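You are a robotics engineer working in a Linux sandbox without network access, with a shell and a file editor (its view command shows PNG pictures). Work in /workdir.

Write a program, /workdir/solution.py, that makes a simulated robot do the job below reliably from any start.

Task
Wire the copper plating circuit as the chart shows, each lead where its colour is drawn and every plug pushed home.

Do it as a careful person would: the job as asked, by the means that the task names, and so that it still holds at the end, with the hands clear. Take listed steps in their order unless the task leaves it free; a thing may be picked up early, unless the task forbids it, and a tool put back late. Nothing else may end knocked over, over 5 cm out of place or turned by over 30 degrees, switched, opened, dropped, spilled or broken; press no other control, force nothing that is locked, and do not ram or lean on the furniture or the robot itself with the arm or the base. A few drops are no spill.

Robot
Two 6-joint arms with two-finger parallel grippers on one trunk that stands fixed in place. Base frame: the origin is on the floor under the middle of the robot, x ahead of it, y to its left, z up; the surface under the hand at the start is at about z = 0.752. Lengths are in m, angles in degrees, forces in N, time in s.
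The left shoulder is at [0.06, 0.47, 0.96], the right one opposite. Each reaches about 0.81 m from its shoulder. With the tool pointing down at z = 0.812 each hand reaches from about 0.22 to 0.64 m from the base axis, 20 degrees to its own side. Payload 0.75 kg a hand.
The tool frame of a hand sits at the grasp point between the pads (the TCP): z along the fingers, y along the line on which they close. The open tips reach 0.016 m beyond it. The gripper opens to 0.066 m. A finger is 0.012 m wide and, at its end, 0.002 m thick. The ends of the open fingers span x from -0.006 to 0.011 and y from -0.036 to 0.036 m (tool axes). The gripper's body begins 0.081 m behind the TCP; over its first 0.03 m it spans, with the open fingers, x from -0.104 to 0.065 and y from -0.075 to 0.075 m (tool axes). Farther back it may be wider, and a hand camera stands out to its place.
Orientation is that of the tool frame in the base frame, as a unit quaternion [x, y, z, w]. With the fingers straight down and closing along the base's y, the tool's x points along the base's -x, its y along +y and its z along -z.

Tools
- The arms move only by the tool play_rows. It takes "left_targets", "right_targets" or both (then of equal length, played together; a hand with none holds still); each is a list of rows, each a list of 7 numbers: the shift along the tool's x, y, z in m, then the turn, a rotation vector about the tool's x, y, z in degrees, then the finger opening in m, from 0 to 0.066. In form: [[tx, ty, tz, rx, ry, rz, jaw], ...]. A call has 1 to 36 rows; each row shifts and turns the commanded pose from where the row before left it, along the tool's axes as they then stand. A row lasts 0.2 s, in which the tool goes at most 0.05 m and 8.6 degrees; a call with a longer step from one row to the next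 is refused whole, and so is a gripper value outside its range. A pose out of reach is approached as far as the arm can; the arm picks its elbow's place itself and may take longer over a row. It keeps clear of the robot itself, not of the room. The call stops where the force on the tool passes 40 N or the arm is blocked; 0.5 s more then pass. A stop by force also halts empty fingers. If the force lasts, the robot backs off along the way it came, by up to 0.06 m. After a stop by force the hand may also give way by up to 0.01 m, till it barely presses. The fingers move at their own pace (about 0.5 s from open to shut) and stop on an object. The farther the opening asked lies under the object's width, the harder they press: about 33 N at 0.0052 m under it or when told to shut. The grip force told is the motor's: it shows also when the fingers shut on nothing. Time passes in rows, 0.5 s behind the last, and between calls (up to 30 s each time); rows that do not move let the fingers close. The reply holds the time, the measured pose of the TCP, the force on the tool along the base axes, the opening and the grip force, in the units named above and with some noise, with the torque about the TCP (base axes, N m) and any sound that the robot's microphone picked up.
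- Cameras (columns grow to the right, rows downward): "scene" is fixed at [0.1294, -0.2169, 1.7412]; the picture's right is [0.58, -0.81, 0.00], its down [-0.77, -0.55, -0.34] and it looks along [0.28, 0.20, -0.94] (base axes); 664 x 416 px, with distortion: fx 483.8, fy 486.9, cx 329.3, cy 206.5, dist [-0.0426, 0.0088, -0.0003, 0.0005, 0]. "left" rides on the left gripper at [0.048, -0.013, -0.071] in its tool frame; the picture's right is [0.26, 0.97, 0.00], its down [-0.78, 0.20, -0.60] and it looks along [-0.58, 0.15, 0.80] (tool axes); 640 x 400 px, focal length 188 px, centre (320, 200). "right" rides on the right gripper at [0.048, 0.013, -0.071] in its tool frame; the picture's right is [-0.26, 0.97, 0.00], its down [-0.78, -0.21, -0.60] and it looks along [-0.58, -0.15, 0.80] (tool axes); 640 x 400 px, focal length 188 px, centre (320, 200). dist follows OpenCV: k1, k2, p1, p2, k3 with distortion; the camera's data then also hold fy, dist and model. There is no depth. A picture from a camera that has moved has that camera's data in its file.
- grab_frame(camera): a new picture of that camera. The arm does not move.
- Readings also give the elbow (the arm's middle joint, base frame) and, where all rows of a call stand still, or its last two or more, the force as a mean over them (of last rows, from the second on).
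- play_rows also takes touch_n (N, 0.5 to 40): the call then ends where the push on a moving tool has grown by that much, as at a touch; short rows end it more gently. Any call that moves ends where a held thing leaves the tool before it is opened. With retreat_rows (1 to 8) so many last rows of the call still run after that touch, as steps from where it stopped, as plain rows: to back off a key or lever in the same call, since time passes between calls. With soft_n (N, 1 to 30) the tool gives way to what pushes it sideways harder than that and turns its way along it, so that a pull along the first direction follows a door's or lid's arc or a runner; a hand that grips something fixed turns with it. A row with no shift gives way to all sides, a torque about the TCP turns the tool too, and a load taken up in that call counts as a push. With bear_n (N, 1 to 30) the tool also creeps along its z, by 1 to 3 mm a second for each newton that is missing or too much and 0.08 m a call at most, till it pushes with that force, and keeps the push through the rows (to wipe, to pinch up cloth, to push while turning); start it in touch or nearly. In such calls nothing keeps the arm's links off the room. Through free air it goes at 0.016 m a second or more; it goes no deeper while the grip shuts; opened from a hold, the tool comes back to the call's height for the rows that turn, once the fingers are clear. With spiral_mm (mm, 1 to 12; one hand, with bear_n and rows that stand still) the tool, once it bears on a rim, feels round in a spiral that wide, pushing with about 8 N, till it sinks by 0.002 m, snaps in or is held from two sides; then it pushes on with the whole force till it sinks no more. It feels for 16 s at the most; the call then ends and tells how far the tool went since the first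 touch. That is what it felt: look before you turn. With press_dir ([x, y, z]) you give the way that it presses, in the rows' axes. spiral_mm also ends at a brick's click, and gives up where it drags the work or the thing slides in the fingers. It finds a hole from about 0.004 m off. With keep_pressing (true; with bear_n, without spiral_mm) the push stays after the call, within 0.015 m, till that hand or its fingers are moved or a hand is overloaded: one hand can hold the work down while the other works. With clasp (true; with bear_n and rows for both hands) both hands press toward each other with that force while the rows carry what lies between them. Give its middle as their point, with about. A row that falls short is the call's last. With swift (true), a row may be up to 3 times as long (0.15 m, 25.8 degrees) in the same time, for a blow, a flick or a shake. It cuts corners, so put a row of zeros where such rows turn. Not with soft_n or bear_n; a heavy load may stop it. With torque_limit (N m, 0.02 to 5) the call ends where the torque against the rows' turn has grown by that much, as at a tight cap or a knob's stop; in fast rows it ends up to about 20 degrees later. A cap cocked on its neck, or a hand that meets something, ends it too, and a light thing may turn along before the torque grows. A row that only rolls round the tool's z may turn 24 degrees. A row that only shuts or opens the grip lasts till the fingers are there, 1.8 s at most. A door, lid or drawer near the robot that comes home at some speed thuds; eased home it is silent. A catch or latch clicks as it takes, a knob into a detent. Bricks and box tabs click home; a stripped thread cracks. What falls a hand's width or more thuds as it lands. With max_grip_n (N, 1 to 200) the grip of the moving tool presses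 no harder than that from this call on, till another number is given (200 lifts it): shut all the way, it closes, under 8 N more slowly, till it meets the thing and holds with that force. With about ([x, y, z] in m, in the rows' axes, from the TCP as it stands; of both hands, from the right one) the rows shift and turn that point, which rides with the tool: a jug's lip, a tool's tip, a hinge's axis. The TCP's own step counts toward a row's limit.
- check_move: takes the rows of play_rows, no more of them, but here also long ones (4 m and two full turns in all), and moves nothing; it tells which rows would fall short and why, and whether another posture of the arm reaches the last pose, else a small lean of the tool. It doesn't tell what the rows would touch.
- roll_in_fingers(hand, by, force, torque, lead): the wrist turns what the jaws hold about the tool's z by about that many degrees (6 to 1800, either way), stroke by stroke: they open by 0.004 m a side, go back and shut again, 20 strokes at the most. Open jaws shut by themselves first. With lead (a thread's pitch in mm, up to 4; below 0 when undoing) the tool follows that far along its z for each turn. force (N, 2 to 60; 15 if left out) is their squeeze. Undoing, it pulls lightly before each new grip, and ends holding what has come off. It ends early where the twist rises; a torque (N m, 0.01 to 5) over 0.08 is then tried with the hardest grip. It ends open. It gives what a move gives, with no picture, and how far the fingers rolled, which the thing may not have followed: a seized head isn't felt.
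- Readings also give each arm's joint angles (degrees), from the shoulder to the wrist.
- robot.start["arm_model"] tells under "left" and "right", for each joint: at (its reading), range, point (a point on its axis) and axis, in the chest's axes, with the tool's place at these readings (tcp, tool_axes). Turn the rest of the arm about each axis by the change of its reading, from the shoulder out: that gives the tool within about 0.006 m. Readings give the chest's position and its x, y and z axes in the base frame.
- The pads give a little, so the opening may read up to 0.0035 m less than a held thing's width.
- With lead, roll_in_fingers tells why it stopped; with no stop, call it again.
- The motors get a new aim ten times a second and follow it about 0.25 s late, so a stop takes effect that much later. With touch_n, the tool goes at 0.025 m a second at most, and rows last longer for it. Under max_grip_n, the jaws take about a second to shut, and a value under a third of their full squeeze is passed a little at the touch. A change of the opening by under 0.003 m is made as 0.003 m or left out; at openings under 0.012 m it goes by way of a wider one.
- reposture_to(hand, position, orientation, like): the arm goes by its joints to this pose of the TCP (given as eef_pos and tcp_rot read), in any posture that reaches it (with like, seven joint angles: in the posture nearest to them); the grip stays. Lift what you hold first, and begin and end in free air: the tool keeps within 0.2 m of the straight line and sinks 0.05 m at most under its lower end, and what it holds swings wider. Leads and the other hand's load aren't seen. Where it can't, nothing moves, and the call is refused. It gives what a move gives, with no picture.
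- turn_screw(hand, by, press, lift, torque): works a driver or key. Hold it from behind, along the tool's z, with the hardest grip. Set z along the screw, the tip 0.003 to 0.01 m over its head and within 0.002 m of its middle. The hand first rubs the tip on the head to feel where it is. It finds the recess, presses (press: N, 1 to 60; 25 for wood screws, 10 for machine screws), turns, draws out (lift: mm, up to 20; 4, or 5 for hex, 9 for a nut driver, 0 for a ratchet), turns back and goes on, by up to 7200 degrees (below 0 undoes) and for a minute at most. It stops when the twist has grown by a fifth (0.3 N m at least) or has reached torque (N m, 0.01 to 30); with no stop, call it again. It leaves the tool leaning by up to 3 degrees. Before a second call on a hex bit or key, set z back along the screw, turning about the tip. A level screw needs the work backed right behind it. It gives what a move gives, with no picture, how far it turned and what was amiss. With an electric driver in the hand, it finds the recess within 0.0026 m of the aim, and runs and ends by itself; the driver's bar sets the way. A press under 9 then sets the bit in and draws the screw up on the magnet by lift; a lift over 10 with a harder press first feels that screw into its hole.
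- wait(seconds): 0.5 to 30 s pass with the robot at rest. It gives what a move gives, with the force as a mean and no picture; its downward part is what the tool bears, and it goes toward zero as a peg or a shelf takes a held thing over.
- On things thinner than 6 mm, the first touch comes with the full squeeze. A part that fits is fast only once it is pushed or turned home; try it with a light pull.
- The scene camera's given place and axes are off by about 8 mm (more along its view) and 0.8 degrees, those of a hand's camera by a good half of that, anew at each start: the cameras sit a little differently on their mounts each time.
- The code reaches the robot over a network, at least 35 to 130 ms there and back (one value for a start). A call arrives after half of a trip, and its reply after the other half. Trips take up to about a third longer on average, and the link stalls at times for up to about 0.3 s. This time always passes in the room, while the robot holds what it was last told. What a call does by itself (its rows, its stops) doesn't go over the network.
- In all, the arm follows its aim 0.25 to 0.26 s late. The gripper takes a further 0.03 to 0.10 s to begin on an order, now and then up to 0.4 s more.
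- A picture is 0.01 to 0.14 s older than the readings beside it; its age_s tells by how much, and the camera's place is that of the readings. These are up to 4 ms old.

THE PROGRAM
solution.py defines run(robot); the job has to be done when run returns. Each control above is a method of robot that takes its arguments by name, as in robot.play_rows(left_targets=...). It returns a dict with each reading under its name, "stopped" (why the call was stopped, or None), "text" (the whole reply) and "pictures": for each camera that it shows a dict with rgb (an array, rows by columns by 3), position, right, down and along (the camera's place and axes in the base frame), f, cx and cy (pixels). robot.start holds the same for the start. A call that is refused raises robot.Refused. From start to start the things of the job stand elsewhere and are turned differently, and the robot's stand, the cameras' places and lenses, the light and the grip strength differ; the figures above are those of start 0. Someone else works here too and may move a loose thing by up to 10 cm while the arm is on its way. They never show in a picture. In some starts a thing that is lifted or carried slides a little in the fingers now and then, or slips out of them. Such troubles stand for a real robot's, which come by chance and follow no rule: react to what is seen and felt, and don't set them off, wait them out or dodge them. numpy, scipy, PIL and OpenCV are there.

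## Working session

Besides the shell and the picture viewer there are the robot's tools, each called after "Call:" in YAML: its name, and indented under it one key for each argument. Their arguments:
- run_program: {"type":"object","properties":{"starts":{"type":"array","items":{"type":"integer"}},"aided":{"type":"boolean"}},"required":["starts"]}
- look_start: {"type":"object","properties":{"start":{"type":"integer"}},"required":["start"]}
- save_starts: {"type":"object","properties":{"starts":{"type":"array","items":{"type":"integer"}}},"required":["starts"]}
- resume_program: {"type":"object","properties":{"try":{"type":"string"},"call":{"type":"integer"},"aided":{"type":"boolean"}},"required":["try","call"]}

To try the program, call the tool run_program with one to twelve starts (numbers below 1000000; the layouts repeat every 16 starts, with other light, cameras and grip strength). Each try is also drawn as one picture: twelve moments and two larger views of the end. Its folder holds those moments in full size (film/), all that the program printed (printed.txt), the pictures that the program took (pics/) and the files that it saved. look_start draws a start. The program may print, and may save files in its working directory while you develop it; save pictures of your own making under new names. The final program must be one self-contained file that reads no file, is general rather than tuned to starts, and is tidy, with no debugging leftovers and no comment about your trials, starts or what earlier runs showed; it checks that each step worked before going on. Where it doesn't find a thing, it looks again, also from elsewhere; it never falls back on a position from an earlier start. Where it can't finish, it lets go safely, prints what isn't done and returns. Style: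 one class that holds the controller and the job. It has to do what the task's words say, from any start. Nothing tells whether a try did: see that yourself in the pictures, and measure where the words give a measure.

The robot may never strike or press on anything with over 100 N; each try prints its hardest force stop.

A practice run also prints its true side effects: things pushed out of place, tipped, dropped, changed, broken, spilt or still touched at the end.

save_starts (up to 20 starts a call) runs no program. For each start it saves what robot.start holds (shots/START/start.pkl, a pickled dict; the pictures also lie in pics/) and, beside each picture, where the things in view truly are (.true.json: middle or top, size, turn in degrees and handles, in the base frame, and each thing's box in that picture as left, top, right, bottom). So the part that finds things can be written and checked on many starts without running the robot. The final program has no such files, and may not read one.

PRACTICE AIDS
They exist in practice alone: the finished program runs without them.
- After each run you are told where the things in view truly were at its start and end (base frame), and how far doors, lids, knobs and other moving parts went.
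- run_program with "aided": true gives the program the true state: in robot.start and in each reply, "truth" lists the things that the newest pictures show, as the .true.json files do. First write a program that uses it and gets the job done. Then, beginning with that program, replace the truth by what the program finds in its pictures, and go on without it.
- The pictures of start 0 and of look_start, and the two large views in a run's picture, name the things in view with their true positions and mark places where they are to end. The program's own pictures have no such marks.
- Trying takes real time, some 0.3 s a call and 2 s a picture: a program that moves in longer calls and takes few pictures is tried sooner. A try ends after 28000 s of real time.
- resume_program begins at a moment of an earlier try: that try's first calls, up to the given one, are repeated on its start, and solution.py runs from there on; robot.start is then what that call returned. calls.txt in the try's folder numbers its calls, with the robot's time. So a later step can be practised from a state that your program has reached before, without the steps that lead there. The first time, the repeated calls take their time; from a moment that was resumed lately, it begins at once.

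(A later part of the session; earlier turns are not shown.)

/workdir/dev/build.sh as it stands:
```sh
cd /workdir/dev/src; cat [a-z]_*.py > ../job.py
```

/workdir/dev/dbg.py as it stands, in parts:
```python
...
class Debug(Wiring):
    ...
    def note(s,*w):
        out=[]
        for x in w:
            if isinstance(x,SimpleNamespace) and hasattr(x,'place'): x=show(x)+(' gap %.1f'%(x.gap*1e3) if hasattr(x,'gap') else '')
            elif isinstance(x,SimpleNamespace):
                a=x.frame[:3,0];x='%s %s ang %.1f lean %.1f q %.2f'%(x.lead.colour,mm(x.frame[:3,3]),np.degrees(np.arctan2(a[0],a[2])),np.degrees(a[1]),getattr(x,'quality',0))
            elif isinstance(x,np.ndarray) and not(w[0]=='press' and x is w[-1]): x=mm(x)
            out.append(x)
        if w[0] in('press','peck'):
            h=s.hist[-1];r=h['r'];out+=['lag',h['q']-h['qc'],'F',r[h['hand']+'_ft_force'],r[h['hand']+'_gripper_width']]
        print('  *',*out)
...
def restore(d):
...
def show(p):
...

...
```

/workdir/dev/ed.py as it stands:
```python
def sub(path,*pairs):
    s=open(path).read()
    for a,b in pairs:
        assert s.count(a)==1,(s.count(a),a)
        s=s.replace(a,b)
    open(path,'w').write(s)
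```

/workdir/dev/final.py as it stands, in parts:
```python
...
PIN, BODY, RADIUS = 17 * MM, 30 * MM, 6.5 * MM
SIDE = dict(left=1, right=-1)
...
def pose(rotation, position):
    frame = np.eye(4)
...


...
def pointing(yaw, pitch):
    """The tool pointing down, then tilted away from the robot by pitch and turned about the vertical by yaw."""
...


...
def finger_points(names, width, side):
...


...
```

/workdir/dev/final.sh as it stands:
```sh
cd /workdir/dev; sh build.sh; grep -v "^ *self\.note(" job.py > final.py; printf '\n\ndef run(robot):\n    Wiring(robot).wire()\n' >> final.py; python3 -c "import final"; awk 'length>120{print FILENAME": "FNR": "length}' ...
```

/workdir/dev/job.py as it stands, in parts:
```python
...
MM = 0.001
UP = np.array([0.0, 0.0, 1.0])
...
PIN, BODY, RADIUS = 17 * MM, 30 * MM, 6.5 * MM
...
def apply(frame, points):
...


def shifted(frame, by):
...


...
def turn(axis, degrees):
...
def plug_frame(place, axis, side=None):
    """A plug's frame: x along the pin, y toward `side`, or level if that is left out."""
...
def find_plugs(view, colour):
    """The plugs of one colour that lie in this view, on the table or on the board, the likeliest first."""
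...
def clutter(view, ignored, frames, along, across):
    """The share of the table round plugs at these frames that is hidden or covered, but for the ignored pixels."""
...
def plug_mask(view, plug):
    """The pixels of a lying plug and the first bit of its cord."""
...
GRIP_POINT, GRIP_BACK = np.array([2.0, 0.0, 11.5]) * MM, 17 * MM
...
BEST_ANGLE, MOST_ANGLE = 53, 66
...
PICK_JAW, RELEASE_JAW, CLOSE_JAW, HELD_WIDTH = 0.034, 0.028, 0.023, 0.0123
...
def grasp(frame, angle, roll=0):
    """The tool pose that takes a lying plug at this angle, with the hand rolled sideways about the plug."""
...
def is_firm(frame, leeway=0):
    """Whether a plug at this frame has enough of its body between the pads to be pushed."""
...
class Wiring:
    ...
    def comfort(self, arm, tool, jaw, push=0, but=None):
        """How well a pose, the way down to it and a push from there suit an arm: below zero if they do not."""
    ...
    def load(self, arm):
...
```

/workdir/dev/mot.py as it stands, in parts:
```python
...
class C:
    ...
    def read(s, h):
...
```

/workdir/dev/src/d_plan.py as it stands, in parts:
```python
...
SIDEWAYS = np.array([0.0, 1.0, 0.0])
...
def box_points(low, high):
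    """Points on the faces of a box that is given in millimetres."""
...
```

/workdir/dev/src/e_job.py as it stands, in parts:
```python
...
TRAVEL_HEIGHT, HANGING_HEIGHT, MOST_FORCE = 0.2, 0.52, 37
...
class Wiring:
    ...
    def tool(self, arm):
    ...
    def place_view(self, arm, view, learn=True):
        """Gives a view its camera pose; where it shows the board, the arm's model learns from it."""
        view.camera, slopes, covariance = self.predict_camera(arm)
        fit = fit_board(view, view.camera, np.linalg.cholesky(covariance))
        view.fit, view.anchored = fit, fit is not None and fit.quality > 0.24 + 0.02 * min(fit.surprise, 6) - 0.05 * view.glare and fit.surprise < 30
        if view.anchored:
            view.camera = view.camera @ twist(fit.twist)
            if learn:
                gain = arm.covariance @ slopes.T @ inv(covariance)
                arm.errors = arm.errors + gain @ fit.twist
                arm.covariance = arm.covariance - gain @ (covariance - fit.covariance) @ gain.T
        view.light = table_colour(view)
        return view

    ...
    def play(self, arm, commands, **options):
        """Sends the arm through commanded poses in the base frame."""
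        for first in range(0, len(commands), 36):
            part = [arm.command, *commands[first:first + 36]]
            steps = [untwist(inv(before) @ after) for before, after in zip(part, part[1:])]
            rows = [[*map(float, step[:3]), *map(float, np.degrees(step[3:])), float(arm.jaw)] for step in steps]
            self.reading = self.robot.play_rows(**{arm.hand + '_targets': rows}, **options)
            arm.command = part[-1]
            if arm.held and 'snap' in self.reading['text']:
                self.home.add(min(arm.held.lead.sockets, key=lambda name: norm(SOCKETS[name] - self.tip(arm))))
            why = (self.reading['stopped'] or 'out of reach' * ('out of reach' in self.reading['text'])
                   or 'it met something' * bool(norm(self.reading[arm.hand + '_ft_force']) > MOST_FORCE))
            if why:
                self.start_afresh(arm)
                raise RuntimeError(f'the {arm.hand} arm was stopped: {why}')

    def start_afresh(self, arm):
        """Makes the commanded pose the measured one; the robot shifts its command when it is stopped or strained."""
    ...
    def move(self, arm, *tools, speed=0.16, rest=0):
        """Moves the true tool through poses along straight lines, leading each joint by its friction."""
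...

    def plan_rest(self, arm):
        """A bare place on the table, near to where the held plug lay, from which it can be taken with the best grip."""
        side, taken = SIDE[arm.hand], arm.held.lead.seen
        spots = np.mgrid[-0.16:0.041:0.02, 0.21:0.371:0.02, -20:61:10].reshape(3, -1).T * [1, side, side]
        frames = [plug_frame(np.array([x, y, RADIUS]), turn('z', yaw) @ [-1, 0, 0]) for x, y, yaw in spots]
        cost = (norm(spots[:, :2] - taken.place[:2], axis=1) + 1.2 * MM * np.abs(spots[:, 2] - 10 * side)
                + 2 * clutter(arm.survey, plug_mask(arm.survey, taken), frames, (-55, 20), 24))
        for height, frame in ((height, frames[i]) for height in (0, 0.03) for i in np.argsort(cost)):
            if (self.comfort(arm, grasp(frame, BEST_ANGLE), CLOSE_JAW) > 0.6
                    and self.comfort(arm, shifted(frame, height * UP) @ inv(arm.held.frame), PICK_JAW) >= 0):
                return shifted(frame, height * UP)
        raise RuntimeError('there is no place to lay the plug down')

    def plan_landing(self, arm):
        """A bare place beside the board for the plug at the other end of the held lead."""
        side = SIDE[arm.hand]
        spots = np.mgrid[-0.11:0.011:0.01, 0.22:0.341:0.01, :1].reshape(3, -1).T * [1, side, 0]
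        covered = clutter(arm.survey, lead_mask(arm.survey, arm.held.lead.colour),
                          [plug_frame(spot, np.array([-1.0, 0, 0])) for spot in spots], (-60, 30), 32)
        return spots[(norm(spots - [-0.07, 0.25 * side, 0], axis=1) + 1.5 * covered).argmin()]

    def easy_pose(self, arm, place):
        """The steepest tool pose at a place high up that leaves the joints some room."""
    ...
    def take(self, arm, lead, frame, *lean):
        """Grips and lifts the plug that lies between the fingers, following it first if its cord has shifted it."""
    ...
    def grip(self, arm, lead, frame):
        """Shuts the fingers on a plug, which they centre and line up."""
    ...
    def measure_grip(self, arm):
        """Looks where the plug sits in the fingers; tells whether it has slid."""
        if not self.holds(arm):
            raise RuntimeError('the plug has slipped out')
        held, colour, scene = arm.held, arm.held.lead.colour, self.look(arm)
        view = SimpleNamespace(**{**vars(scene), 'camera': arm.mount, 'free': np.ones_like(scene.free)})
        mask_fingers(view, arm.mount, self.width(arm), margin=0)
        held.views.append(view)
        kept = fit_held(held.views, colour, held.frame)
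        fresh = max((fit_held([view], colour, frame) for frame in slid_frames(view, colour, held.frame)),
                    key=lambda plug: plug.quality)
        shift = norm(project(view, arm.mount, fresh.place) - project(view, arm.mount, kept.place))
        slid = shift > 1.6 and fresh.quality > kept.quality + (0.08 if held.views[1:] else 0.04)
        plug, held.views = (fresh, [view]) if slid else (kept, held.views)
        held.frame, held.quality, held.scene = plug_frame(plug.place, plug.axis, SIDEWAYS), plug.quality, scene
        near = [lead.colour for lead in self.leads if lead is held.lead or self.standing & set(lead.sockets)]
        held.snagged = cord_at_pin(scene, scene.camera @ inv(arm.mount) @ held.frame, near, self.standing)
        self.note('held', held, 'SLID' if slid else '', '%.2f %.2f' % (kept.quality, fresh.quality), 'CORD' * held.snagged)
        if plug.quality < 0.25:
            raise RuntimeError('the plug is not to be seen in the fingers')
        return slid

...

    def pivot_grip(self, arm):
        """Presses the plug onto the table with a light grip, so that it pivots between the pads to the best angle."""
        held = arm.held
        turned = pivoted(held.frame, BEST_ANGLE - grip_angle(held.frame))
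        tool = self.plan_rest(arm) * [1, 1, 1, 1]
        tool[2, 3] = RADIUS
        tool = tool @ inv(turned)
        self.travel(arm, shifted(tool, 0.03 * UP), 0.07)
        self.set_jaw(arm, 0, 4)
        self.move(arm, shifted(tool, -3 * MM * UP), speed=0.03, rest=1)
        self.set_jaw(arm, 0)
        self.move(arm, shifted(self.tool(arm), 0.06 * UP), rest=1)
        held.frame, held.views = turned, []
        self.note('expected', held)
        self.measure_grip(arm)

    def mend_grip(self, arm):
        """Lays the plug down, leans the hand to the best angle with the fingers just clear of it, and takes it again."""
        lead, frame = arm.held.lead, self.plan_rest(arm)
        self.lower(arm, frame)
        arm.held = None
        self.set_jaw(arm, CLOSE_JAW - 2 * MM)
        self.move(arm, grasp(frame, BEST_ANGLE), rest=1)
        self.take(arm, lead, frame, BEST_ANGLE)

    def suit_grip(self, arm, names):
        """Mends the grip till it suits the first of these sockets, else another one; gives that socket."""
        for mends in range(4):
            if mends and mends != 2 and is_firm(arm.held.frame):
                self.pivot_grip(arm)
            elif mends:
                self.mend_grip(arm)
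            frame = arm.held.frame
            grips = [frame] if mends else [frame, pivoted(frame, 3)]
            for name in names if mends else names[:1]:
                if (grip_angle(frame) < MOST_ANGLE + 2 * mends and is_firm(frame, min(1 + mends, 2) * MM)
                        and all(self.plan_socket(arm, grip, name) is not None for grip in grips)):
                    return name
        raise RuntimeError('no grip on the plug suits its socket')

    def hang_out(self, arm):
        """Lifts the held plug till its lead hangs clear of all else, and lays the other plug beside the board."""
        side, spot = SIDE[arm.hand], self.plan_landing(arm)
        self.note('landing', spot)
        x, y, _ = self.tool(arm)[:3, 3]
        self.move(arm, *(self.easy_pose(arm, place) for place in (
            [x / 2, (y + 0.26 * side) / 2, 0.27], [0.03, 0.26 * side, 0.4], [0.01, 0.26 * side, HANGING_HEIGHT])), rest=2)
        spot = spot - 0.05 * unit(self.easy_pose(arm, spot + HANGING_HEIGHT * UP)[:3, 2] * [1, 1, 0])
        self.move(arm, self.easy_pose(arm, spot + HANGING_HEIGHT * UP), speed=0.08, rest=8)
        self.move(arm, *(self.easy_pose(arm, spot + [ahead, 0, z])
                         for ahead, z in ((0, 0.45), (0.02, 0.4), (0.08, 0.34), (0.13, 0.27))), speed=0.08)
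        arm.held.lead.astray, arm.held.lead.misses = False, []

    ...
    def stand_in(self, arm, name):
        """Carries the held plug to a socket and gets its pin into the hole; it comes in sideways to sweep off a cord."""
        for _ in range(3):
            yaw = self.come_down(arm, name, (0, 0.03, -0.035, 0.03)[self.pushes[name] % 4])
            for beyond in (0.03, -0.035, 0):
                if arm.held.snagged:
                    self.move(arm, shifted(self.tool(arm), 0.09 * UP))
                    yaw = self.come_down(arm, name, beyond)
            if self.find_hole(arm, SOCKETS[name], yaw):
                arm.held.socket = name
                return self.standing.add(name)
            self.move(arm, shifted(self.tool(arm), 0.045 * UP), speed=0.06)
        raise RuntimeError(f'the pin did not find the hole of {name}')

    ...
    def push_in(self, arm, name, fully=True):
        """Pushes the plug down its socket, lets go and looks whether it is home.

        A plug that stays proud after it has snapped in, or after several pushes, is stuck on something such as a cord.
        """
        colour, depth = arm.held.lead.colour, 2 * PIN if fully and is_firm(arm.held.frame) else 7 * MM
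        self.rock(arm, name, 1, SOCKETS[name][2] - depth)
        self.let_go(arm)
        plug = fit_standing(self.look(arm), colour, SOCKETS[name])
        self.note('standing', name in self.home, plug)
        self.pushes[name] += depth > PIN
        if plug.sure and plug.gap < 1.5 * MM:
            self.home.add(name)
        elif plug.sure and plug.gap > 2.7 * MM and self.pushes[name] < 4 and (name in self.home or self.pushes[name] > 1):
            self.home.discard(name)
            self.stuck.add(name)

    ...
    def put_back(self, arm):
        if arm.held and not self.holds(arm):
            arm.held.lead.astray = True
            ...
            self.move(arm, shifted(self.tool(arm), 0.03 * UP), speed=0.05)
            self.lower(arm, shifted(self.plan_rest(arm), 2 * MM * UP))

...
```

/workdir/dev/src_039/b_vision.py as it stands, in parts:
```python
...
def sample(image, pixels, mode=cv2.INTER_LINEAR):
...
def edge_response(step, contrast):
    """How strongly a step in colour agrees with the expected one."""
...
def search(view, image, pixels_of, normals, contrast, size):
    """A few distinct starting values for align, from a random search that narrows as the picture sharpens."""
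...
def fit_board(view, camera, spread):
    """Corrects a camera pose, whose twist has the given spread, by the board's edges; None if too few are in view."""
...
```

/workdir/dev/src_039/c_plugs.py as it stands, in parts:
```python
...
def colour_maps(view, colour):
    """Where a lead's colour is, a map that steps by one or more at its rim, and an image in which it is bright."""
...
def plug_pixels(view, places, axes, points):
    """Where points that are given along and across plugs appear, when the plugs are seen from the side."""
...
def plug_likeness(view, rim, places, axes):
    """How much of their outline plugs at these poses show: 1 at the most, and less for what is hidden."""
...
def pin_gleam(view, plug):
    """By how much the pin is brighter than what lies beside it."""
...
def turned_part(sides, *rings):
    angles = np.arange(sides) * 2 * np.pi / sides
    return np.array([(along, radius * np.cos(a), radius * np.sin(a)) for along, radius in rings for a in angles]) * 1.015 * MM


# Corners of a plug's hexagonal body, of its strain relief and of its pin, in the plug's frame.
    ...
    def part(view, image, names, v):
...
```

```bash
cd /workdir; for r in runs/04[678]_*; do sh dev/sm.sh ${r#runs/}; grep -v "aside" $r/log.txt | cut -c1-200 | sed -n '/expected/,/Traceback/p' | head -30; done
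```

```text
blue 297: h93/.48 h74/.56!SLID h67/.51!SLID <    def stop(*a): raise KeyError('done')> <KeyError: 'done'>
  * expected blue [18.7 -0.   7.5] ang 93.1 lean -0.0 q 0.00
#311 left 3 t 448.9 at [ 73.8 222.1  77.7] lag [-0.   2.1  0.2 -0.3 -0.1 -0. ] F [-1.3, 0.7, -2.9] w 0.0123 24.8   
#312 look 4 left False None
       truth blu [ 66.5 229.   67. ] yaw 133 tilt 87 ; tool pitch 3.5 held centre [ 69.1 226.8  69.1]
  * held blue [21.2 -0.2  6.3] ang 93.0 lean -0.4 q 0.48  0.48 0.54 
#313 left 18 t 454.4 at [ 51.6 270.4  39.1] lag [-0.5 -0.3 -0.8 -0.1  0.6  0. ] F [3.5, -1.6, 1.9] w 0.0123 24.2   
#314 left 4 t 455.8 at [ 51.6 270.8  38.3] lag [-0.4 -0.3 -0.4 -0.5  0.3  0.1] F [2.7, -2.4, 1.8] w 0.0129 5.4 {'max_grip_n': 4}  
#315 left 7 t 457.8 at [ 54.4 271.8  14.2] lag [-0.5 -1.1 -0.  -0.7  1.1 -0.5] F [-9.9, 2.8, 10.7] w 0.0133 5.6   
#316 left 4 t 459.2 at [ 56.4 271.1  14.2] lag [-0.5 -0.9 -0.6 -0.8  1.1 -0.6] F [-12.9, 4.5, 11.0] w 0.0123 24.3 {'max_grip_n': 200}  
#317 left 4 t 460.6 at [ 55.4 274.3  71.7] lag [-0.2  1.7  0.1 -0.5 -0.2  0.6] F [9.0, -3.3, -3.4] w 0.0123 24.3   
  * expected blue [20.  -0.2 19.8] ang 53.0 lean -0.4 q 0.48
#318 look 5 left True q 0.50 n 106 s 0.1 [ 0.2 -0.4  0.2] [0.  0.  0.1]
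       truth blu [ 47.5 262.   69. ] yaw 257 tilt 110 ; tool pitch 37.4 held centre [ 46.8 259.8  67.9]
  * held blue [22.3  0.4 12.3] ang 73.7 lean 0.8 q 0.56 SLID 0.35 0.56 
#319 left 7 t 463.8 at [ 51.7 269.8  61.8] lag [-0.1  1.7 -0.3 -0.5  0.   0.2] F [9.6, -4.5, -1.4] w 0.0123 23.7   
#320 left 6 t 465.6 at [ 49.5 269.4  15.6] lag [-0.3 -1.  -0.  -0.3  1.1 -0.3] F [-10.3, 4.6, 8.7] w 0.0123 24.0   
#321 left 4 t 467.2 at [ 49.9 269.1  15.5] lag [-0.3 -1.1  0.1 -0.4  0.8  0. ] F [-11.6, 5.4, 8.3] w 0.0202 0.1 {'max_grip_n': 200}  
#322 left 5 t 468.8 at [ 53.3 272.5  14.1] lag [-0.  -0.7  0.1 -0.3  0.1 -0.1] F [-6.0, 4.0, 4.1] w 0.0212 0.1   
#323 look 6 left False None
       truth blu [ 42.5 261.    9. ] yaw 233 tilt 97 ; tool pitch 37.6 
  * hover blue [ 39.7 250.2   6.5] yaw 59.1 pitch -0.0 q 0.03 sh 1.00 like 0.10 blue [ 31.1 251.6   6.6] yaw 33.9 pitch 0.3 q 0.41 sh 0.82 like 0.76
#324 left 4 t 470.6 at [ 53.9 272.   14.2] lag [-0.  -0.6 -0.1 -0.5  0.2 -0.1] F [-0.5, 2.1, 4.1] w 0.0125 24.4 {'max_grip_n': 200}  
  * expected blue [18.5  0.  23.7] ang 52.7 lean 0.0 q 0.00
#325 left 4 t 472.1 at [ 53.7 271.4  72.5] lag [-0.   2.4 -1.1 -0.5  0.4 -0. ] F [7.7, -2.6, -3.3] w 0.0123 23.7   
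#326 look 7 left True q 0.50 n 114 s 0.1 [ 0.2 -0.1  0.4] [-0.  -0.   0.1]
       truth blu [ 41.5 253.   70. ] yaw 244 tilt 97 ; tool pitch 37.9 held centre [ 44.6 256.1  64.7]
  * held blue [28.1  1.  18.6] ang 67.4 lean 1.4 q 0.51 SLID 0.20 0.51 
Traceback (most recent call last):

red 71: h74/.63 h53/.61 <    def stop(*a): raise KeyError('done')> <KeyError: 'done'>
  * expected red [18.   0.  17.7] ang 73.0 lean -0.0 q 0.00
#85 left 4 t 125.6 at [-34.1 242.1  78.9] lag [ 0.   1.7  0.5 -0.3 -0.4  0.2] F [-1.4, 0.6, -3.6] w 0.0121 33.2   
#86 look 4 left True q 0.52 n 113 s 0.4 [ 0.5  0.2 -0.9] [ 0.  -0.1  0.1]
       truth red [-43.5 248.   67. ] yaw 149 tilt 90 ; tool pitch 16.6 held centre [-43.4 248.   68.1]
  * held red [18.1 -0.3 16.8] ang 73.5 lean -0.4 q 0.63  0.63 0.62 
#87 left 9 t 129.0 at [-16.4 311.7  47. ] lag [-0.3 -0.8 -0.4 -0.5 -0.3  0.6] F [1.2, -0.6, 1.2] w 0.0121 33.0   
#88 left 4 t 130.4 at [-17.8 313.   45.4] lag [-0.2 -0.7 -0.2 -0.6 -0.1  0.3] F [0.4, -0.6, 1.9] w 0.0129 5.6 {'max_grip_n': 4}  
#89 left 7 t 132.9 at [-14.2 312.6  13.9] lag [-0.3 -0.6 -0.2 -0.7  0.6  0.1] F [-3.9, 2.0, 6.3] w 0.0135 4.1   
#90 left 4 t 134.3 at [-14.  312.3  13.9] lag [-0.2 -0.7  0.  -1.1  0.4  0.3] F [5.1, -2.2, 10.8] w 0.0121 33.1 {'max_grip_n': 200}  
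#91 left 4 t 135.8 at [-13.6 312.7  73.3] lag [-0.   1.8 -0.3 -0.3 -0.4  0.1] F [8.2, -4.7, -2.5] w 0.0121 33.4   
  * expected red [15.2 -0.3 22.1] ang 53.0 lean -0.4 q 0.63
#92 look 5 left True q 0.43 n 81 s 0.3 [-0.2 -0.3 -0.1] [-0.1 -0.1  0.1]
       truth red [-28.5 310.   66. ] yaw 190 tilt 89 ; tool pitch 37.1 held centre [-27.5 309.7  64.9]
  * held red [16.9  0.4 22.9] ang 52.8 lean 0.5 q 0.61  0.61 0.61 
Traceback (most recent call last):

red 86: h82/.65 h66/.63!SLID <    def stop(*a): raise KeyError('done')> <KeyError: 'done'>
  * expected red [19.4  0.  14. ] ang 81.1 lean 0.0 q 0.00
#99 left 4 t 142.5 at [ 14.2 258.1  80.6] lag [-0.1  1.7  0.3 -0.1 -0.  -0.1] F [-2.6, 1.8, -2.4] w 0.0123 23.7   
#100 look 4 left False None
       truth red [ 13.5 269.   69. ] yaw 91 tilt 90 ; tool pitch 8.3 held centre [ 14.1 267.8  69.6]
  * held red [20.8  0.  12.2] ang 81.8 lean 0.3 q 0.65  0.65 0.65 
#101 left 21 t 148.2 at [  3.4 301.2  42.3] lag [-0.2 -0.3 -0.1 -0.4  0.2  0.2] F [-7.2, 1.9, 1.7] w 0.0123 24.3   
#102 left 4 t 149.7 at [  2.9 301.4  42.3] lag [-0.2 -0.2 -0.2 -0.4  0.4  0. ] F [-8.9, 2.6, 1.0] w 0.0129 5.1 {'max_grip_n': 4}  
#103 left 7 t 151.7 at [  3.7 301.1  15.1] lag [-0.3 -0.9 -0.3 -1.   1.4 -0.1] F [-13.1, 4.4, 11.7] w 0.0131 5.4   
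#104 left 4 t 153.1 at [  5.  301.1  15.1] lag [-0.2 -0.7 -0.7 -0.9  1.5 -0.5] F [-14.5, 4.8, 12.1] w 0.0123 24.2 {'max_grip_n': 200}  
#105 left 4 t 154.5 at [  5.6 302.8  74.1] lag [-0.1  2.3 -1.4 -0.3  0.6  0. ] F [8.5, -3.2, -3.5] w 0.0123 24.2   
  * expected red [18.2  0.  21.2] ang 53.0 lean 0.3 q 0.65
#106 look 5 left True q 0.35 n 61 s 0.1 [0.2 0.  0.2] [-0.1 -0.   0. ]
       truth red [ -9.5 295.   68. ] yaw 210 tilt 104 ; tool pitch 37.5 held centre [ -8.  295.1  68.1]
  * held red [21.6  0.2 17.1] ang 66.0 lean 0.5 q 0.63 SLID 0.52 0.63 
Traceback (most recent call last):
```

```bash
cd /workdir; cat > dev/t66.py <<'E'
import sys; sys.path.insert(0,'/workdir/dev')
from dbg import *
c=Wiring.__new__(Wiring);vars(c).update(pickle.load(open('/workdir/runs/039_start193/state_297.pkl','rb')))
V=pickle.load(open('runs/046_start193/views.pkl','rb'));arm=c.arms[0];v=restore(V[0]);P=find_plugs(v,'blue');print([show(p) for p in P]);taken=P[0]
side=1
spots = np.mgrid[-0.16:0.041:0.02, 0.21:0.371:0.02, -20:61:10].reshape(3, -1).T * [1, side, side]
frames = [plug_frame(np.array([x, y, RADIUS]), turn('z', yaw) @ [-1, 0, 0]) for x, y, yaw in spots]
cl=clutter(v, plug_mask(v, taken), frames, (-55, 20), 24)
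cost = norm(spots[:, :2] - taken.place[:2], axis=1) + 1.2 * MM * np.abs(spots[:, 2] - 10 * side)+2*cl
k=0
for i in np.argsort(cost):
    cf=c.comfort(arm, grasp(frames[i], BEST_ANGLE), CLOSE_JAW)
    if cf>0:
        print(spots[i]*[1e3,1e3,1],'%.3f %.3f %.2f'%(cost[i],cl[i],cf));k+=1
        if k>14:break
cv2.imwrite('view/a.png',cv2.resize(V[0]['pic']['rgb'][...,::-1],None,fx=2,fy=2))
E
python3 dev/t66.py
```

```text
['blue [ 59.4 235.3   6.4] yaw -44.2 pitch 0.0 q 0.69 sh 1.00 like 0.97']
[ 40. 230.  60.] 0.080 0.000 0.53
[ 40. 250.  60.] 0.084 0.000 0.66
[ 40. 270.  50.] 0.088 0.000 0.32
[ 20. 230.  50.] 0.088 0.000 0.40
[ 20. 250.  50.] 0.090 0.000 0.55
[ 40. 210.  60.] 0.092 0.000 0.37
[  0. 250.  40.] 0.097 0.000 0.45
[ 40. 270.  60.] 0.100 0.000 0.78
[ 20. 230.  60.] 0.100 0.000 0.85
[ 20. 270.  50.] 0.101 0.000 0.68
[ 20. 250.  60.] 0.102 0.000 0.97
[ 20. 290.  40.] 0.103 0.000 0.37
[  0. 290.  30.] 0.105 0.000 0.33
[-20. 250.  30.] 0.105 0.000 0.38
[  0. 270.  40.] 0.105 0.000 0.60
```

View /workdir/view/a.png

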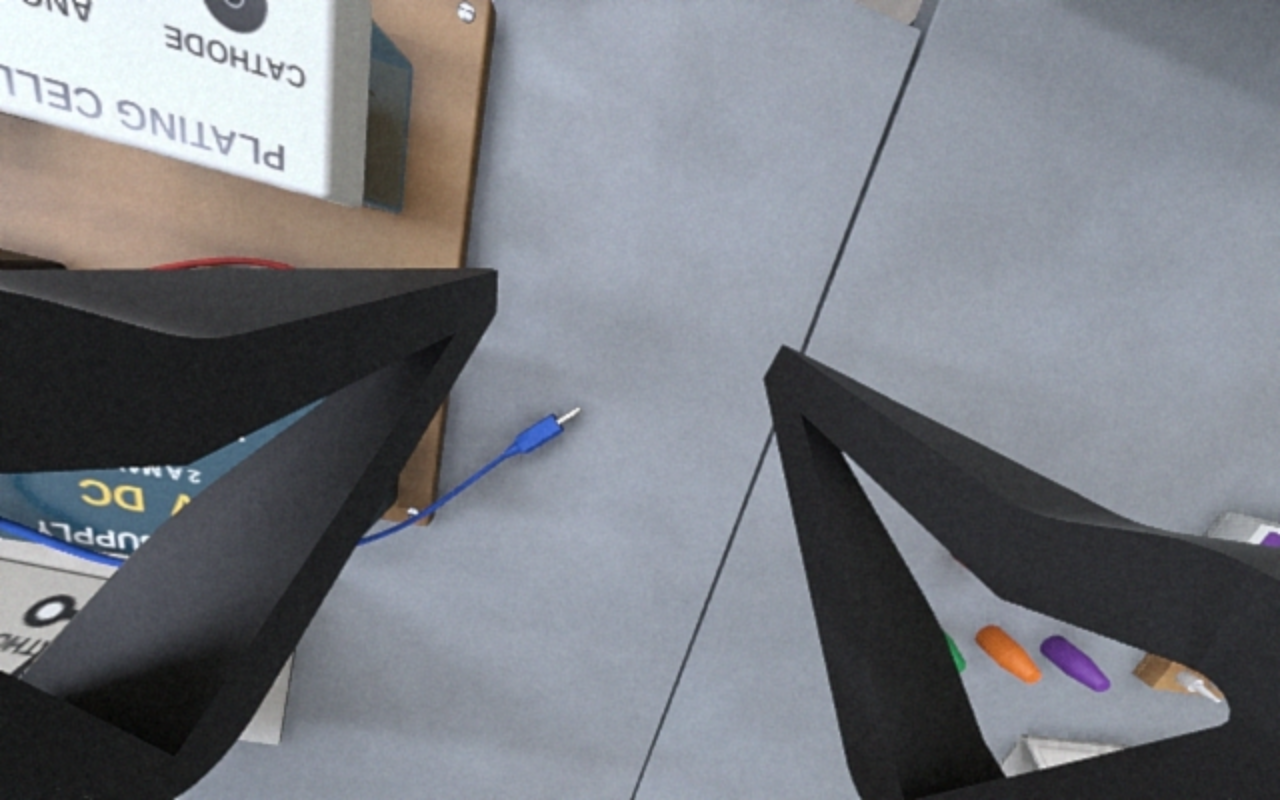

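```bash
cd /workdir; python3 - <<'E'
import sys,re; sys.path.insert(0,'/workdir/dev')
from ed import sub
p='/workdir/dev/src/e_job.py';s=open(p).read()
s=s[:s.index('    def pivot_grip(')]+s[s.index('    def mend_grip('):];open(p,'w').write(s)
sub(p,
("""            if mends and mends != 2 and is_firm(arm.held.frame):
                self.pivot_grip(arm)
            elif mends:
                self.mend_grip(arm)
""","""            if mends:
                near = self.mend_grip(arm, near)
"""),
("""        for mends in range(4):
""","""        near = arm.held.lead.seen.place
        for mends in range(4):
"""),
('''    def mend_grip(self, arm):
        """Lays the plug down, leans the hand to the best angle with the fingers just clear of it, and takes it again."""
        lead, frame = arm.held.lead, self.plan_rest(arm)
''','''    def mend_grip(self, arm, near):
        """Lays the plug down near a place, leans the hand with the fingers just clear of it, and takes it again.

        Gives a place for another try, farther the way that the cord has pushed or pulled the plug.
        """
        lead, frame = arm.held.lead, self.plan_rest(arm, near)
'''),
("""        self.take(arm, lead, frame, BEST_ANGLE)
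""","""        self.take(arm, lead, frame, BEST_ANGLE)
        return frame[:3, 3] - 5 * frame[:3, 0] * (apply(inv(arm.held.frame), GRIP_POINT)[0] + GRIP_BACK)
"""),
('''    def plan_rest(self, arm):
        """A bare place on the table, near to where the held plug lay, from which it can be taken with the best grip."""
''','''    def plan_rest(self, arm, near):
        """A bare spot on the table near a place, from which the held plug can be taken with the best grip."""
'''),
("norm(spots[:, :2] - taken.place[:2], axis=1) + 1.2 * MM","norm(spots[:, :2] - near[:2], axis=1) + 1.2 * MM"),
("-20:61:10]","-20:51:10]"),
("shifted(self.plan_rest(arm), 2 * MM * UP)","shifted(self.plan_rest(arm, arm.held.lead.seen.place), 2 * MM * UP)"))
E
sh dev/build.sh
```

```text
(no output)
```

Call:
resume_program:
  try: "039_start193"
  call: 297
  aided: true

```text
start 193: the program ran to its end; ended at 473 s after 29 calls; force stops 0; side effects: pl blue plug b is still touched; picture: runs/049_start193/film.png
truly, at the start (base frame, m): red test lead middle [0.535, 0.163, 0.743]; red banana plug middle [0.388, 0.147, 0.747], turned -83.0 degrees; red banana plug middle [0.406, 0.106, 0.747], turned -80.0 degrees; yellow test lead middle [0.487, -0.371, 0.743]; yellow banana plug middle [0.36, -0.3, 0.747], turned -111.0 degrees; yellow banana plug middle [0.345, -0.341, 0.747], turned -111.0 degrees; blue test lead middle [0.531, 0.174, 0.744]; blue banana plug middle [0.415, 0.241, 0.747], turned -102.0 degrees; blue banana plug middle [0.375, 0.193, 0.747], turned -103.0 degrees; black test lead middle [0.454, -0.437, 0.743]; black banana plug middle [0.316, -0.392, 0.747], turned -99.0 degrees; black banana plug middle [0.309, -0.436, 0.747], turned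 -99.0 degrees
truly, at the end (base frame, m): red test lead middle [0.498, -0.076, 0.81]; red banana plug middle [0.515, -0.048, 0.836], turned 71.0 degrees; red banana plug middle [0.515, -0.152, 0.81], turned -106.0 degrees; yellow test lead middle [0.496, -0.261, 0.802]; yellow banana plug middle [0.515, -0.21, 0.81], turned -89.0 degrees; yellow banana plug middle [0.376, -0.21, 0.8], turned -55.0 degrees; blue test lead middle [0.496, -0.029, 0.826]; blue banana plug middle [0.376, -0.152, 0.8], turned 50.0 degrees; blue banana plug middle [0.457, 0.136, 0.804], turned 129.0 degrees; black test lead middle [0.454, -0.437, 0.743]; black banana plug middle [0.316, -0.392, 0.747], turned -99.0 degrees; black banana plug middle [0.309, -0.436, 0.747], turned -99.0 degrees; centrifuge rotor middle [0.385, -0.575, 0.761], turned -90.0 degrees; red bottle cap middle [0.565, 0.488, 0.76], turned -90.0 degrees; centrifuge lid middle [0.605, -0.575, 0.777], turned -90.0 degrees; green bottle cap middle [0.65, 0.488, 0.76], turned -90.0 degrees
CRASH KeyError('done') home 5, calls 326, clock 472, real 92 []
```

Call:
resume_program:
  try: "039_start188"
  call: 71
  aided: true

```text
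start 188: the program ran to its end; ended at 136 s after 22 calls; force stops 0; side effects: pl red plug b is still touched; picture: runs/050_start188/film.png
truly, at the start (base frame, m): red test lead middle [0.522, 0.131, 0.743]; red banana plug middle [0.38, 0.102, 0.747], turned -69.0 degrees; red banana plug middle [0.394, 0.06, 0.747], turned -68.0 degrees; yellow test lead middle [0.484, -0.357, 0.743]; yellow banana plug middle [0.339, -0.362, 0.747], turned -79.0 degrees; yellow banana plug middle [0.347, -0.405, 0.747], turned -79.0 degrees; blue test lead middle [0.422, 0.162, 0.743]; blue banana plug middle [0.275, 0.17, 0.747], turned -85.0 degrees; blue banana plug middle [0.282, 0.126, 0.747], turned -84.0 degrees; black test lead middle [0.509, -0.515, 0.742]; black banana plug middle [0.381, -0.475, 0.747], turned -118.0 degrees; black banana plug middle [0.361, -0.514, 0.747], turned -118.0 degrees
truly, at the end (base frame, m): red test lead middle [0.503, -0.017, 0.82]; red banana plug middle [0.465, -0.202, 0.81], turned -128.0 degrees; red banana plug middle [0.387, 0.159, 0.806], turned 99.0 degrees; yellow test lead middle [0.484, -0.357, 0.743]; yellow banana plug middle [0.339, -0.362, 0.747], turned -79.0 degrees; yellow banana plug middle [0.347, -0.405, 0.747], turned -79.0 degrees; blue test lead middle [0.405, 0.098, 0.743]; blue banana plug middle [0.276, 0.173, 0.747], turned -115.0 degrees; blue banana plug middle [0.269, 0.133, 0.747], turned -114.0 degrees; black test lead middle [0.509, -0.515, 0.742]; black banana plug middle [0.381, -0.475, 0.747], turned -118.0 degrees; black banana plug middle [0.361, -0.514, 0.747], turned -118.0 degrees; centrifuge rotor middle [0.335, -0.625, 0.761], turned -90.0 degrees; centrifuge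 lid middle [0.555, -0.625, 0.777], turned -90.0 degrees; bench centrifuge middle [0.445, -0.825, 0.796], turned -90.0 degrees
CRASH KeyError('done') home 1, calls 93, clock 136, real 59 []
```

Call:
resume_program:
  try: "039_start193"
  call: 86
  aided: true

```text
start 193: the program ran to its end; ended at 169 s after 30 calls; force stops 0; side effects: pl red plug a is still touched; picture: runs/051_start193/film.png
truly, at the start (base frame, m): red test lead middle [0.535, 0.163, 0.743]; red banana plug middle [0.388, 0.147, 0.747], turned -83.0 degrees; red banana plug middle [0.406, 0.106, 0.747], turned -80.0 degrees; yellow test lead middle [0.487, -0.371, 0.743]; yellow banana plug middle [0.36, -0.3, 0.747], turned -111.0 degrees; yellow banana plug middle [0.345, -0.341, 0.747], turned -111.0 degrees; blue test lead middle [0.531, 0.174, 0.744]; blue banana plug middle [0.415, 0.241, 0.747], turned -102.0 degrees; blue banana plug middle [0.375, 0.193, 0.747], turned -103.0 degrees; black test lead middle [0.454, -0.437, 0.743]; black banana plug middle [0.316, -0.392, 0.747], turned -99.0 degrees; black banana plug middle [0.309, -0.436, 0.747], turned -99.0 degrees
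truly, at the end (base frame, m): red test lead middle [0.477, -0.02, 0.788]; red banana plug middle [0.401, 0.15, 0.806], turned 102.0 degrees; red banana plug middle [0.515, -0.152, 0.81], turned -106.0 degrees; yellow test lead middle [0.487, -0.371, 0.743]; yellow banana plug middle [0.36, -0.3, 0.747], turned -111.0 degrees; yellow banana plug middle [0.345, -0.341, 0.747], turned -111.0 degrees; blue test lead middle [0.578, 0.226, 0.745]; blue banana plug middle [0.418, 0.254, 0.747], turned 77.0 degrees; blue banana plug middle [0.646, 0.099, 0.747], turned -133.0 degrees; black test lead middle [0.454, -0.437, 0.743]; black banana plug middle [0.316, -0.392, 0.747], turned -99.0 degrees; black banana plug middle [0.309, -0.436, 0.747], turned -99.0 degrees; centrifuge rotor middle [0.385, -0.575, 0.761], turned -90.0 degrees; centrifuge lid middle [0.605, -0.575, 0.777], turned -90.0 degrees; red bottle cap middle [0.565, 0.488, 0.76], turned -90.0 degrees; green bottle cap middle [0.65, 0.488, 0.76], turned -90.0 degrees
CRASH KeyError('done') home 1, calls 116, clock 169, real 72 []
```

```bash
cd /workdir; for r in runs/049_* runs/05[01]_*; do sh dev/sm.sh ${r#runs/}; grep "held\|hover\|truth\|expected\|lean\|CHECK" $r/log.txt | cut -c1-200 | sed -n '/expected/,$p' | head -30; done
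```

```text
blue 297: h93/.47 h67/.46!SLID h54/.53 <    def stop(*a): raise KeyError('done')> <KeyError: 'done'>
  * expected blue [22.  -0.  13.4] ang 93.6 lean 0.0 q 0.00
       truth blu [ 65.5 230.   66. ] yaw 131 tilt 85 ; tool pitch 3.6 held centre [ 67.7 228.2  66.5]
  * held blue [23.9 -0.2 11.3] ang 93.3 lean -0.4 q 0.47  0.47 0.58 
       truth blu [ 20.5 275.    7. ] yaw 199 tilt 89 ; tool pitch 37.4 
  * hover blue [ 21.5 271.3   6.4] yaw 48.8 pitch -0.0 q 0.03 sh 0.93 like 0.17 blue [  9.  270.2   7. ] yaw 20.3 pitch 0.1 q 0.56 sh 0.86 like 0.72
  * expected blue [18.7  0.  24.9] ang 52.9 lean 0.0 q 0.00
       truth blu [ 20.5 268.   67. ] yaw 225 tilt 88 ; tool pitch 37.6 held centre [ 25.  271.7  66.9]
  * held blue [26.7  1.  24.9] ang 67.1 lean 1.1 q 0.46 SLID 0.28 0.46 
       truth blu [ -9.5 235.    7. ] yaw 211 tilt 90 ; tool pitch 37.5 
  * hover blue [-19.6 228.6   6.4] yaw 43.1 pitch -0.0 q 0.11 sh 1.00 like 0.23 blue [-19.8 229.2   7.6] yaw 30.5 pitch 0.0 q 0.58 sh 0.85 like 0.91
  * expected blue [14.   0.  21.8] ang 52.5 lean -0.0 q 0.00
       truth blu [-11.5 236.   64. ] yaw 219 tilt 90 ; tool pitch 38.1 held centre [-10.7 236.2  64.3]
  * held blue [15.7  0.4 20.4] ang 54.3 lean 1.1 q 0.53  0.53 0.53 

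red 71: h74/.60 h51/.54!SLID <    def stop(*a): raise KeyError('done')> <KeyError: 'done'>
  * expected red [19.6  0.  18. ] ang 73.3 lean 0.0 q 0.00
       truth red [-44.5 246.   68. ] yaw 150 tilt 90 ; tool pitch 16.4 held centre [-44.8 246.8  68.8]
  * held red [20.2 -0.2 16.2] ang 74.1 lean -0.1 q 0.60  0.60 0.60 
       truth red [-29.5 311.    7. ] yaw 167 tilt 90 ; tool pitch 37.5 
  * hover red [-41.  310.5   6. ] yaw 11.1 pitch -0.0 q 0.14 sh 0.79 like 0.42 red [-41.1 313.    6.5] yaw -11.8 pitch -0.0 q 0.58 sh 0.77 like 0.75
  * expected red [13.5  0.  20.3] ang 52.5 lean -0.0 q 0.00
       truth red [-31.5 309.   66. ] yaw 189 tilt 89 ; tool pitch 37.5 held centre [-26.9 310.   66.1]
  * held red [17.3  0.4 23.2] ang 51.3 lean 1.1 q 0.54 SLID 0.35 0.54 

red 86: h81/.65 h71/.53!SLID h54/.64 <    def stop(*a): raise KeyError('done')> <KeyError: 'done'>
  * expected red [19.5 -0.  15.8] ang 81.3 lean 0.0 q 0.00
       truth red [ 14.5 269.   66. ] yaw 91 tilt 89 ; tool pitch 8.2 held centre [ 14.9 268.9  67.1]
  * held red [19.8 -0.  14. ] ang 81.3 lean 0.0 q 0.65  0.65 0.65 
       truth red [-17.5 294.   10. ] yaw 183 tilt 102 | blu [-50.5 354.    7. ] yaw 167 tilt 90 ; tool pitch 37.4 
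  * hover red [-19.5 290.7   6.5] yaw 29.2 pitch 0.0 q 0.03 sh 0.82 like 0.19 red [-32.3 293.3   7.6] yaw 2.6 pitch -0.0 q 0.41 sh 0.87 like 0.80
  * expected red [21.8  0.  26.3] ang 52.7 lean 0.0 q 0.00
       truth red [-21.5 287.   68. ] yaw 205 tilt 101 ; tool pitch 37.7 held centre [-15.9 289.   65.5]
  * held red [31.   2.2 23.3] ang 71.1 lean 3.4 q 0.53 SLID 0.32 0.53 
       truth red [-69.5 252.    7. ] yaw 190 tilt 90 ; tool pitch 36.9 
  * hover red [-81.2 250.2   8.4] yaw 10.0 pitch 0.4 q 0.59 sh 0.94 like 0.92 red [-81.2 250.2   8.4] yaw 10.0 pitch 0.4 q 0.59 sh 0.94 like 0.92
  * expected red [15.7  0.  23. ] ang 53.1 lean 0.0 q 0.00
       truth red [-67.5 250.   66. ] yaw 192 tilt 91 ; tool pitch 36.8 held centre [-66.8 250.   65.9]
  * held red [18.3 -0.4 20.9] ang 54.2 lean -1.2 q 0.64  0.64 0.65 
```

```bash
cd /workdir; sh dev/final.sh; awk 'length>120{print FNR": "$0}' dev/final.py; wc dev/final.py; python3 -m pyflakes dev/final.py 2>&1 | head
```

```text
18
247:         response = edge_response(sample(soft, pixels + normals * blur) - sample(soft, pixels - normals * blur), contrast)
425:     strip = np.log(sample(view.rgb, plug_pixels(view, plug.place, plug.axis, points)).mean(-1) + 8).reshape(12, 13).mean(0)
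431:     return np.array([(along, radius * np.cos(a), radius * np.sin(a)) for along, radius in rings for a in angles]) * 1.015 * MM
448:             count = round(norm(corners[name][a] - corners[name][b]) / (2.5 if norm(part[a] - part[b]) > 7 * MM else 1.2))
509:     places = (frame[:3, 3] + (axes - frame[:3, 0]) * BODY / 2 + grid[:, :1] * MM * axes + grid[:, 1:2] * MM * frame[:3, 2]
511:     score = plug_likeness(view, colour_maps(view, colour)[1], places, axes) - 0.002 * np.abs(grid @ np.diag([1, 2, 0.3, 2])).sum(1)
529:     plug.likeness, plug.pin = plug_likeness(view, colour_maps(view, colour)[1], plug.place, plug.axis), pin_gleam(view, plug)
582:     lanes = [(along, side * across) for side in (-1, 1) for across in (3.5, 5, 6.5, 8) for along in np.arange(6, 36) / 2]
642: HAND_POINTS = np.concatenate([box_points((-19, -75, -101), (19, 75, -71)), box_points((-113, -22, -135), (-30, 22, -96)),
648:     edges = [finger_points(edge, width, side) for side in (-1, 1) for edge in ('AM', 'BC', 'AF', 'CI', 'MN', 'NK', 'CP')]
694:     return np.radians(degrees) * (np.sin(2.1 * count) * tool[:3, 1] + 0.6 * np.sin(1.2 * count) * np.cross(tool[:3, 1], UP))
698:     """Where a tip has the best chance of a hole, given a guess that is less sure along one direction, and the misses."""
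779:         view.fit, view.anchored = fit, fit is not None and fit.quality > 0.24 + 0.02 * min(fit.surprise, 6) - 0.05 * view.glare and fit.surprise < 30
918:         return max((yaw for yaw in scores if scores[yaw] >= 0), key=lambda yaw: scores[yaw] - abs(yaw) / 200, default=None)
949:         tools = [pose(pointing(-yaw * SIDE[arm.hand], pitch), place) for pitch in range(30, 81, 5) for yaw in (10, 25, 40)]
1096:             [x / 2, (y + 0.26 * side) / 2, 0.27], [0.03, 0.26 * side, 0.4], [0.01, 0.26 * side, HANGING_HEIGHT])), rest=2)
1258:         """Carries the held plug to a socket and gets its pin into the hole; it comes in sideways to sweep off a cord."""
1290:         elif plug.sure and plug.gap > 2.7 * MM and self.pushes[name] < 4 and (name in self.home or self.pushes[name] > 1):
 1423  9665 75795 dev/final.py
python3.13: No module named pyflakes
```

```bash
cd /workdir; python3 - <<'E'
import sys,re; sys.path.insert(0,'/workdir/dev')
from ed import sub
S='/workdir/dev/src/'
sub(S+'b_vision.py',
("""        response = edge_response(sample(soft, pixels + normals * blur) - sample(soft, pixels - normals * blur), contrast)
""","""        step = sample(soft, pixels + normals * blur) - sample(soft, pixels - normals * blur)
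        response = edge_response(step, contrast)
"""))
sub(S+'c_plugs.py',
("""    strip = np.log(sample(view.rgb, plug_pixels(view, plug.place, plug.axis, points)).mean(-1) + 8).reshape(12, 13).mean(0)
""","""    brightness = sample(view.rgb, plug_pixels(view, plug.place, plug.axis, points)).mean(-1)
    strip = np.log(brightness + 8).reshape(12, 13).mean(0)
"""),
("""    angles = np.arange(sides) * 2 * np.pi / sides
    return np.array([(along, radius * np.cos(a), radius * np.sin(a)) for along, radius in rings for a in angles]) * 1.015 * MM
""","""    angles = np.arange(sides) * 2 * np.pi / sides
    corners = [(along, radius * np.cos(a), radius * np.sin(a)) for along, radius in rings for a in angles]
    return np.array(corners) * 1.015 * MM
"""),
("""            count = round(norm(corners[name][a] - corners[name][b]) / (2.5 if norm(part[a] - part[b]) > 7 * MM else 1.2))
""","""            spacing = 2.5 if norm(part[a] - part[b]) > 7 * MM else 1.2
            count = round(norm(corners[name][a] - corners[name][b]) / spacing)
"""),
("""    places = (frame[:3, 3] + (axes - frame[:3, 0]) * BODY / 2 + grid[:, :1] * MM * axes + grid[:, 1:2] * MM * frame[:3, 2]
              + grid[:, 3:] * MM * SIDEWAYS)
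    score = plug_likeness(view, colour_maps(view, colour)[1], places, axes) - 0.002 * np.abs(grid @ np.diag([1, 2, 0.3, 2])).sum(1)
""","""    places = (frame[:3, 3] + (axes - frame[:3, 0]) * BODY / 2
              + (grid[:, :1] * axes + grid[:, 1:2] * frame[:3, 2] + grid[:, 3:] * SIDEWAYS) * MM)
    score = plug_likeness(view, colour_maps(view, colour)[1], places, axes) - 0.002 * np.abs(grid) @ [1, 2, 0.3, 2]
"""),
("""    plug.likeness, plug.pin = plug_likeness(view, colour_maps(view, colour)[1], plug.place, plug.axis), pin_gleam(view, plug)
    plug.sure = plug.likeness + plug.quality + 0.2 * (plug.pin > 0.1) > (1.5 if colour == 'black' else 1.3)
""","""    plug.likeness = plug_likeness(view, colour_maps(view, colour)[1], plug.place, plug.axis)
    plug.sure = plug.likeness + plug.quality + 0.2 * (pin_gleam(view, plug) > 0.1) > (1.5 if colour == 'black' else 1.3)
"""),
("""    lanes = [(along, side * across) for side in (-1, 1) for across in (3.5, 5, 6.5, 8) for along in np.arange(6, 36) / 2]
""","""    lanes = [(along / 2, side * across) for side in (-1, 1) for across in (3.5, 5, 6.5, 8) for along in range(6, 36)]
"""))
sub(S+'d_plan.py',
("""HAND_POINTS = np.concatenate([box_points((-19, -75, -101), (19, 75, -71)), box_points((-113, -22, -135), (-30, 22, -96)),
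                              box_points((-30, -30, -230), (30, 30, -101))])
""","""HAND_POINTS = np.concatenate([box_points((-19, -75, -101), (19, 75, -71)),
                              box_points((-113, -22, -135), (-30, 22, -96)),
                              box_points((-30, -30, -230), (30, 30, -101))])
"""),
("""    edges = [finger_points(edge, width, side) for side in (-1, 1) for edge in ('AM', 'BC', 'AF', 'CI', 'MN', 'NK', 'CP')]
""","""    edges = [finger_points(edge, width, side) for side in (-1, 1) for edge in 'AM BC AF CI MN NK CP'.split()]
"""),
("""    return np.radians(degrees) * (np.sin(2.1 * count) * tool[:3, 1] + 0.6 * np.sin(1.2 * count) * np.cross(tool[:3, 1], UP))
""","""    across = tool[:3, 1]
    return np.radians(degrees) * (np.sin(2.1 * count) * across + 0.6 * np.sin(1.2 * count) * np.cross(across, UP))
"""),
("Where a tip has the best chance of a hole, given a guess that is less sure along one direction, and the misses.",
 "Where the hole is likeliest to be hit, given a guess that is less sure along one direction, and the misses."))
sub(S+'e_job.py',
("""        fit = fit_board(view, view.camera, np.linalg.cholesky(covariance))
        view.fit, view.anchored = fit, fit is not None and fit.quality > 0.24 + 0.02 * min(fit.surprise, 6) - 0.05 * view.glare and fit.surprise < 30
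""","""        fit = view.fit = fit_board(view, view.camera, np.linalg.cholesky(covariance))
        view.anchored = (fit is not None and fit.surprise < 30
                         and fit.quality > 0.24 + 0.02 * min(fit.surprise, 6) - 0.05 * view.glare)
"""),
("""        return max((yaw for yaw in scores if scores[yaw] >= 0), key=lambda yaw: scores[yaw] - abs(yaw) / 200, default=None)
""","""        fitting = [yaw for yaw in scores if scores[yaw] >= 0]
        return max(fitting, key=lambda yaw: scores[yaw] - abs(yaw) / 200, default=None)
"""),
("""        tools = [pose(pointing(-yaw * SIDE[arm.hand], pitch), place) for pitch in range(30, 81, 5) for yaw in (10, 25, 40)]
""","""        side = SIDE[arm.hand]
        tools = [pose(pointing(-yaw * side, pitch), place) for pitch in range(30, 81, 5) for yaw in (10, 25, 40)]
"""),
("""        self.move(arm, *(self.easy_pose(arm, place) for place in (
            [x / 2, (y + 0.26 * side) / 2, 0.27], [0.03, 0.26 * side, 0.4], [0.01, 0.26 * side, HANGING_HEIGHT])), rest=2)
""","""        way_up = [x / 2, (y + 0.26 * side) / 2, 0.27], [0.03, 0.26 * side, 0.4], [0.01, 0.26 * side, HANGING_HEIGHT]
        self.move(arm, *(self.easy_pose(arm, place) for place in way_up), rest=2)
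"""),
("Carries the held plug to a socket and gets its pin into the hole; it comes in sideways to sweep off a cord.",
 "Carries the held plug to a socket and gets its pin into the hole, coming in sideways to sweep off a cord."),
("""                return self.standing.add(name)
""","""                self.standing.add(name)
                return
"""),
("""        self.pushes[name] += depth > PIN
        if plug.sure and plug.gap < 1.5 * MM:
            self.home.add(name)
        elif plug.sure and plug.gap > 2.7 * MM and self.pushes[name] < 4 and (name in self.home or self.pushes[name] > 1):
""","""        self.pushes[name] += depth > PIN
        pushed = name in self.home or self.pushes[name] > 1
        if plug.sure and plug.gap < 1.5 * MM:
            self.home.add(name)
        elif plug.sure and plug.gap > 2.7 * MM and pushed and self.pushes[name] < 4:
"""),
("""            why = (self.reading['stopped'] or 'out of reach' * ('out of reach' in self.reading['text'])
                   or 'it met something' * bool(norm(self.reading[arm.hand + '_ft_force']) > MOST_FORCE))
            if why:
                self.start_afresh(arm)
                raise RuntimeError(f'the {arm.hand} arm was stopped: {why}')
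""","""            if why := self.hindrance(arm):
                self.start_afresh(arm)
                raise RuntimeError(f'the {arm.hand} arm was stopped: {why}')

    def hindrance(self, arm):
        \"\"\"Why the last move fell short or should not go on, or None.\"\"\"
        if 'out of reach' in self.reading['text']:
            return 'out of reach'
        if norm(self.reading[arm.hand + '_ft_force']) > MOST_FORCE:
            return 'it met something'
        return self.reading['stopped']
"""),
("""        held.frame, held.quality, held.scene = plug_frame(plug.place, plug.axis, SIDEWAYS), plug.quality, scene
""","""        held.frame, held.scene = plug_frame(plug.place, plug.axis, SIDEWAYS), scene
        self.note('', setattr(held, 'quality', plug.quality))
"""))
E
sed -i "s/        if w\[0\] in('press','peck'):/        if not w[0]: return\n&/" dev/dbg.py
sh dev/final.sh; awk 'length>120{print FNR": "$0}' dev/final.py; python3 - <<'E'
import ast,re
src=open('/workdir/dev/final.py').read();t=ast.parse(src)
names=[n.name for n in ast.walk(t) if isinstance(n,ast.FunctionDef)]+[x.id for n in t.body if isinstance(n,ast.Assign) for x in ast.walk(n.targets[0]) if isinstance(x,ast.Name)]
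print([n for n in names if len(re.findall(r'\b%s\b'%n,src))<2])
for f in ast.walk(t):
    if isinstance(f,ast.FunctionDef):
        st={x.id for x in ast.walk(f) if isinstance(x,ast.Name) and isinstance(x.ctx,ast.Store)}|{a.arg for a in f.args.args};ld={x.id for x in ast.walk(f) if isinstance(x,ast.Name) and isinstance(x.ctx,ast.Load)}
        if st-ld-{'_'}: print(f.name,st-ld)
attrs=set(re.findall(r'(\w+)=',' '.join(re.findall(r'SimpleNamespace\((?:[^()]|\([^()]*(?:\([^()]*\))*[^()]*\))*\)',src))))
print([a for a in attrs if not re.search(r'\.%s\b'%a,src)])
E
```

```text
0
['run', '__init__']
distance {'self'}
plan_landing {'self'}
over {'self'}
['count']
```

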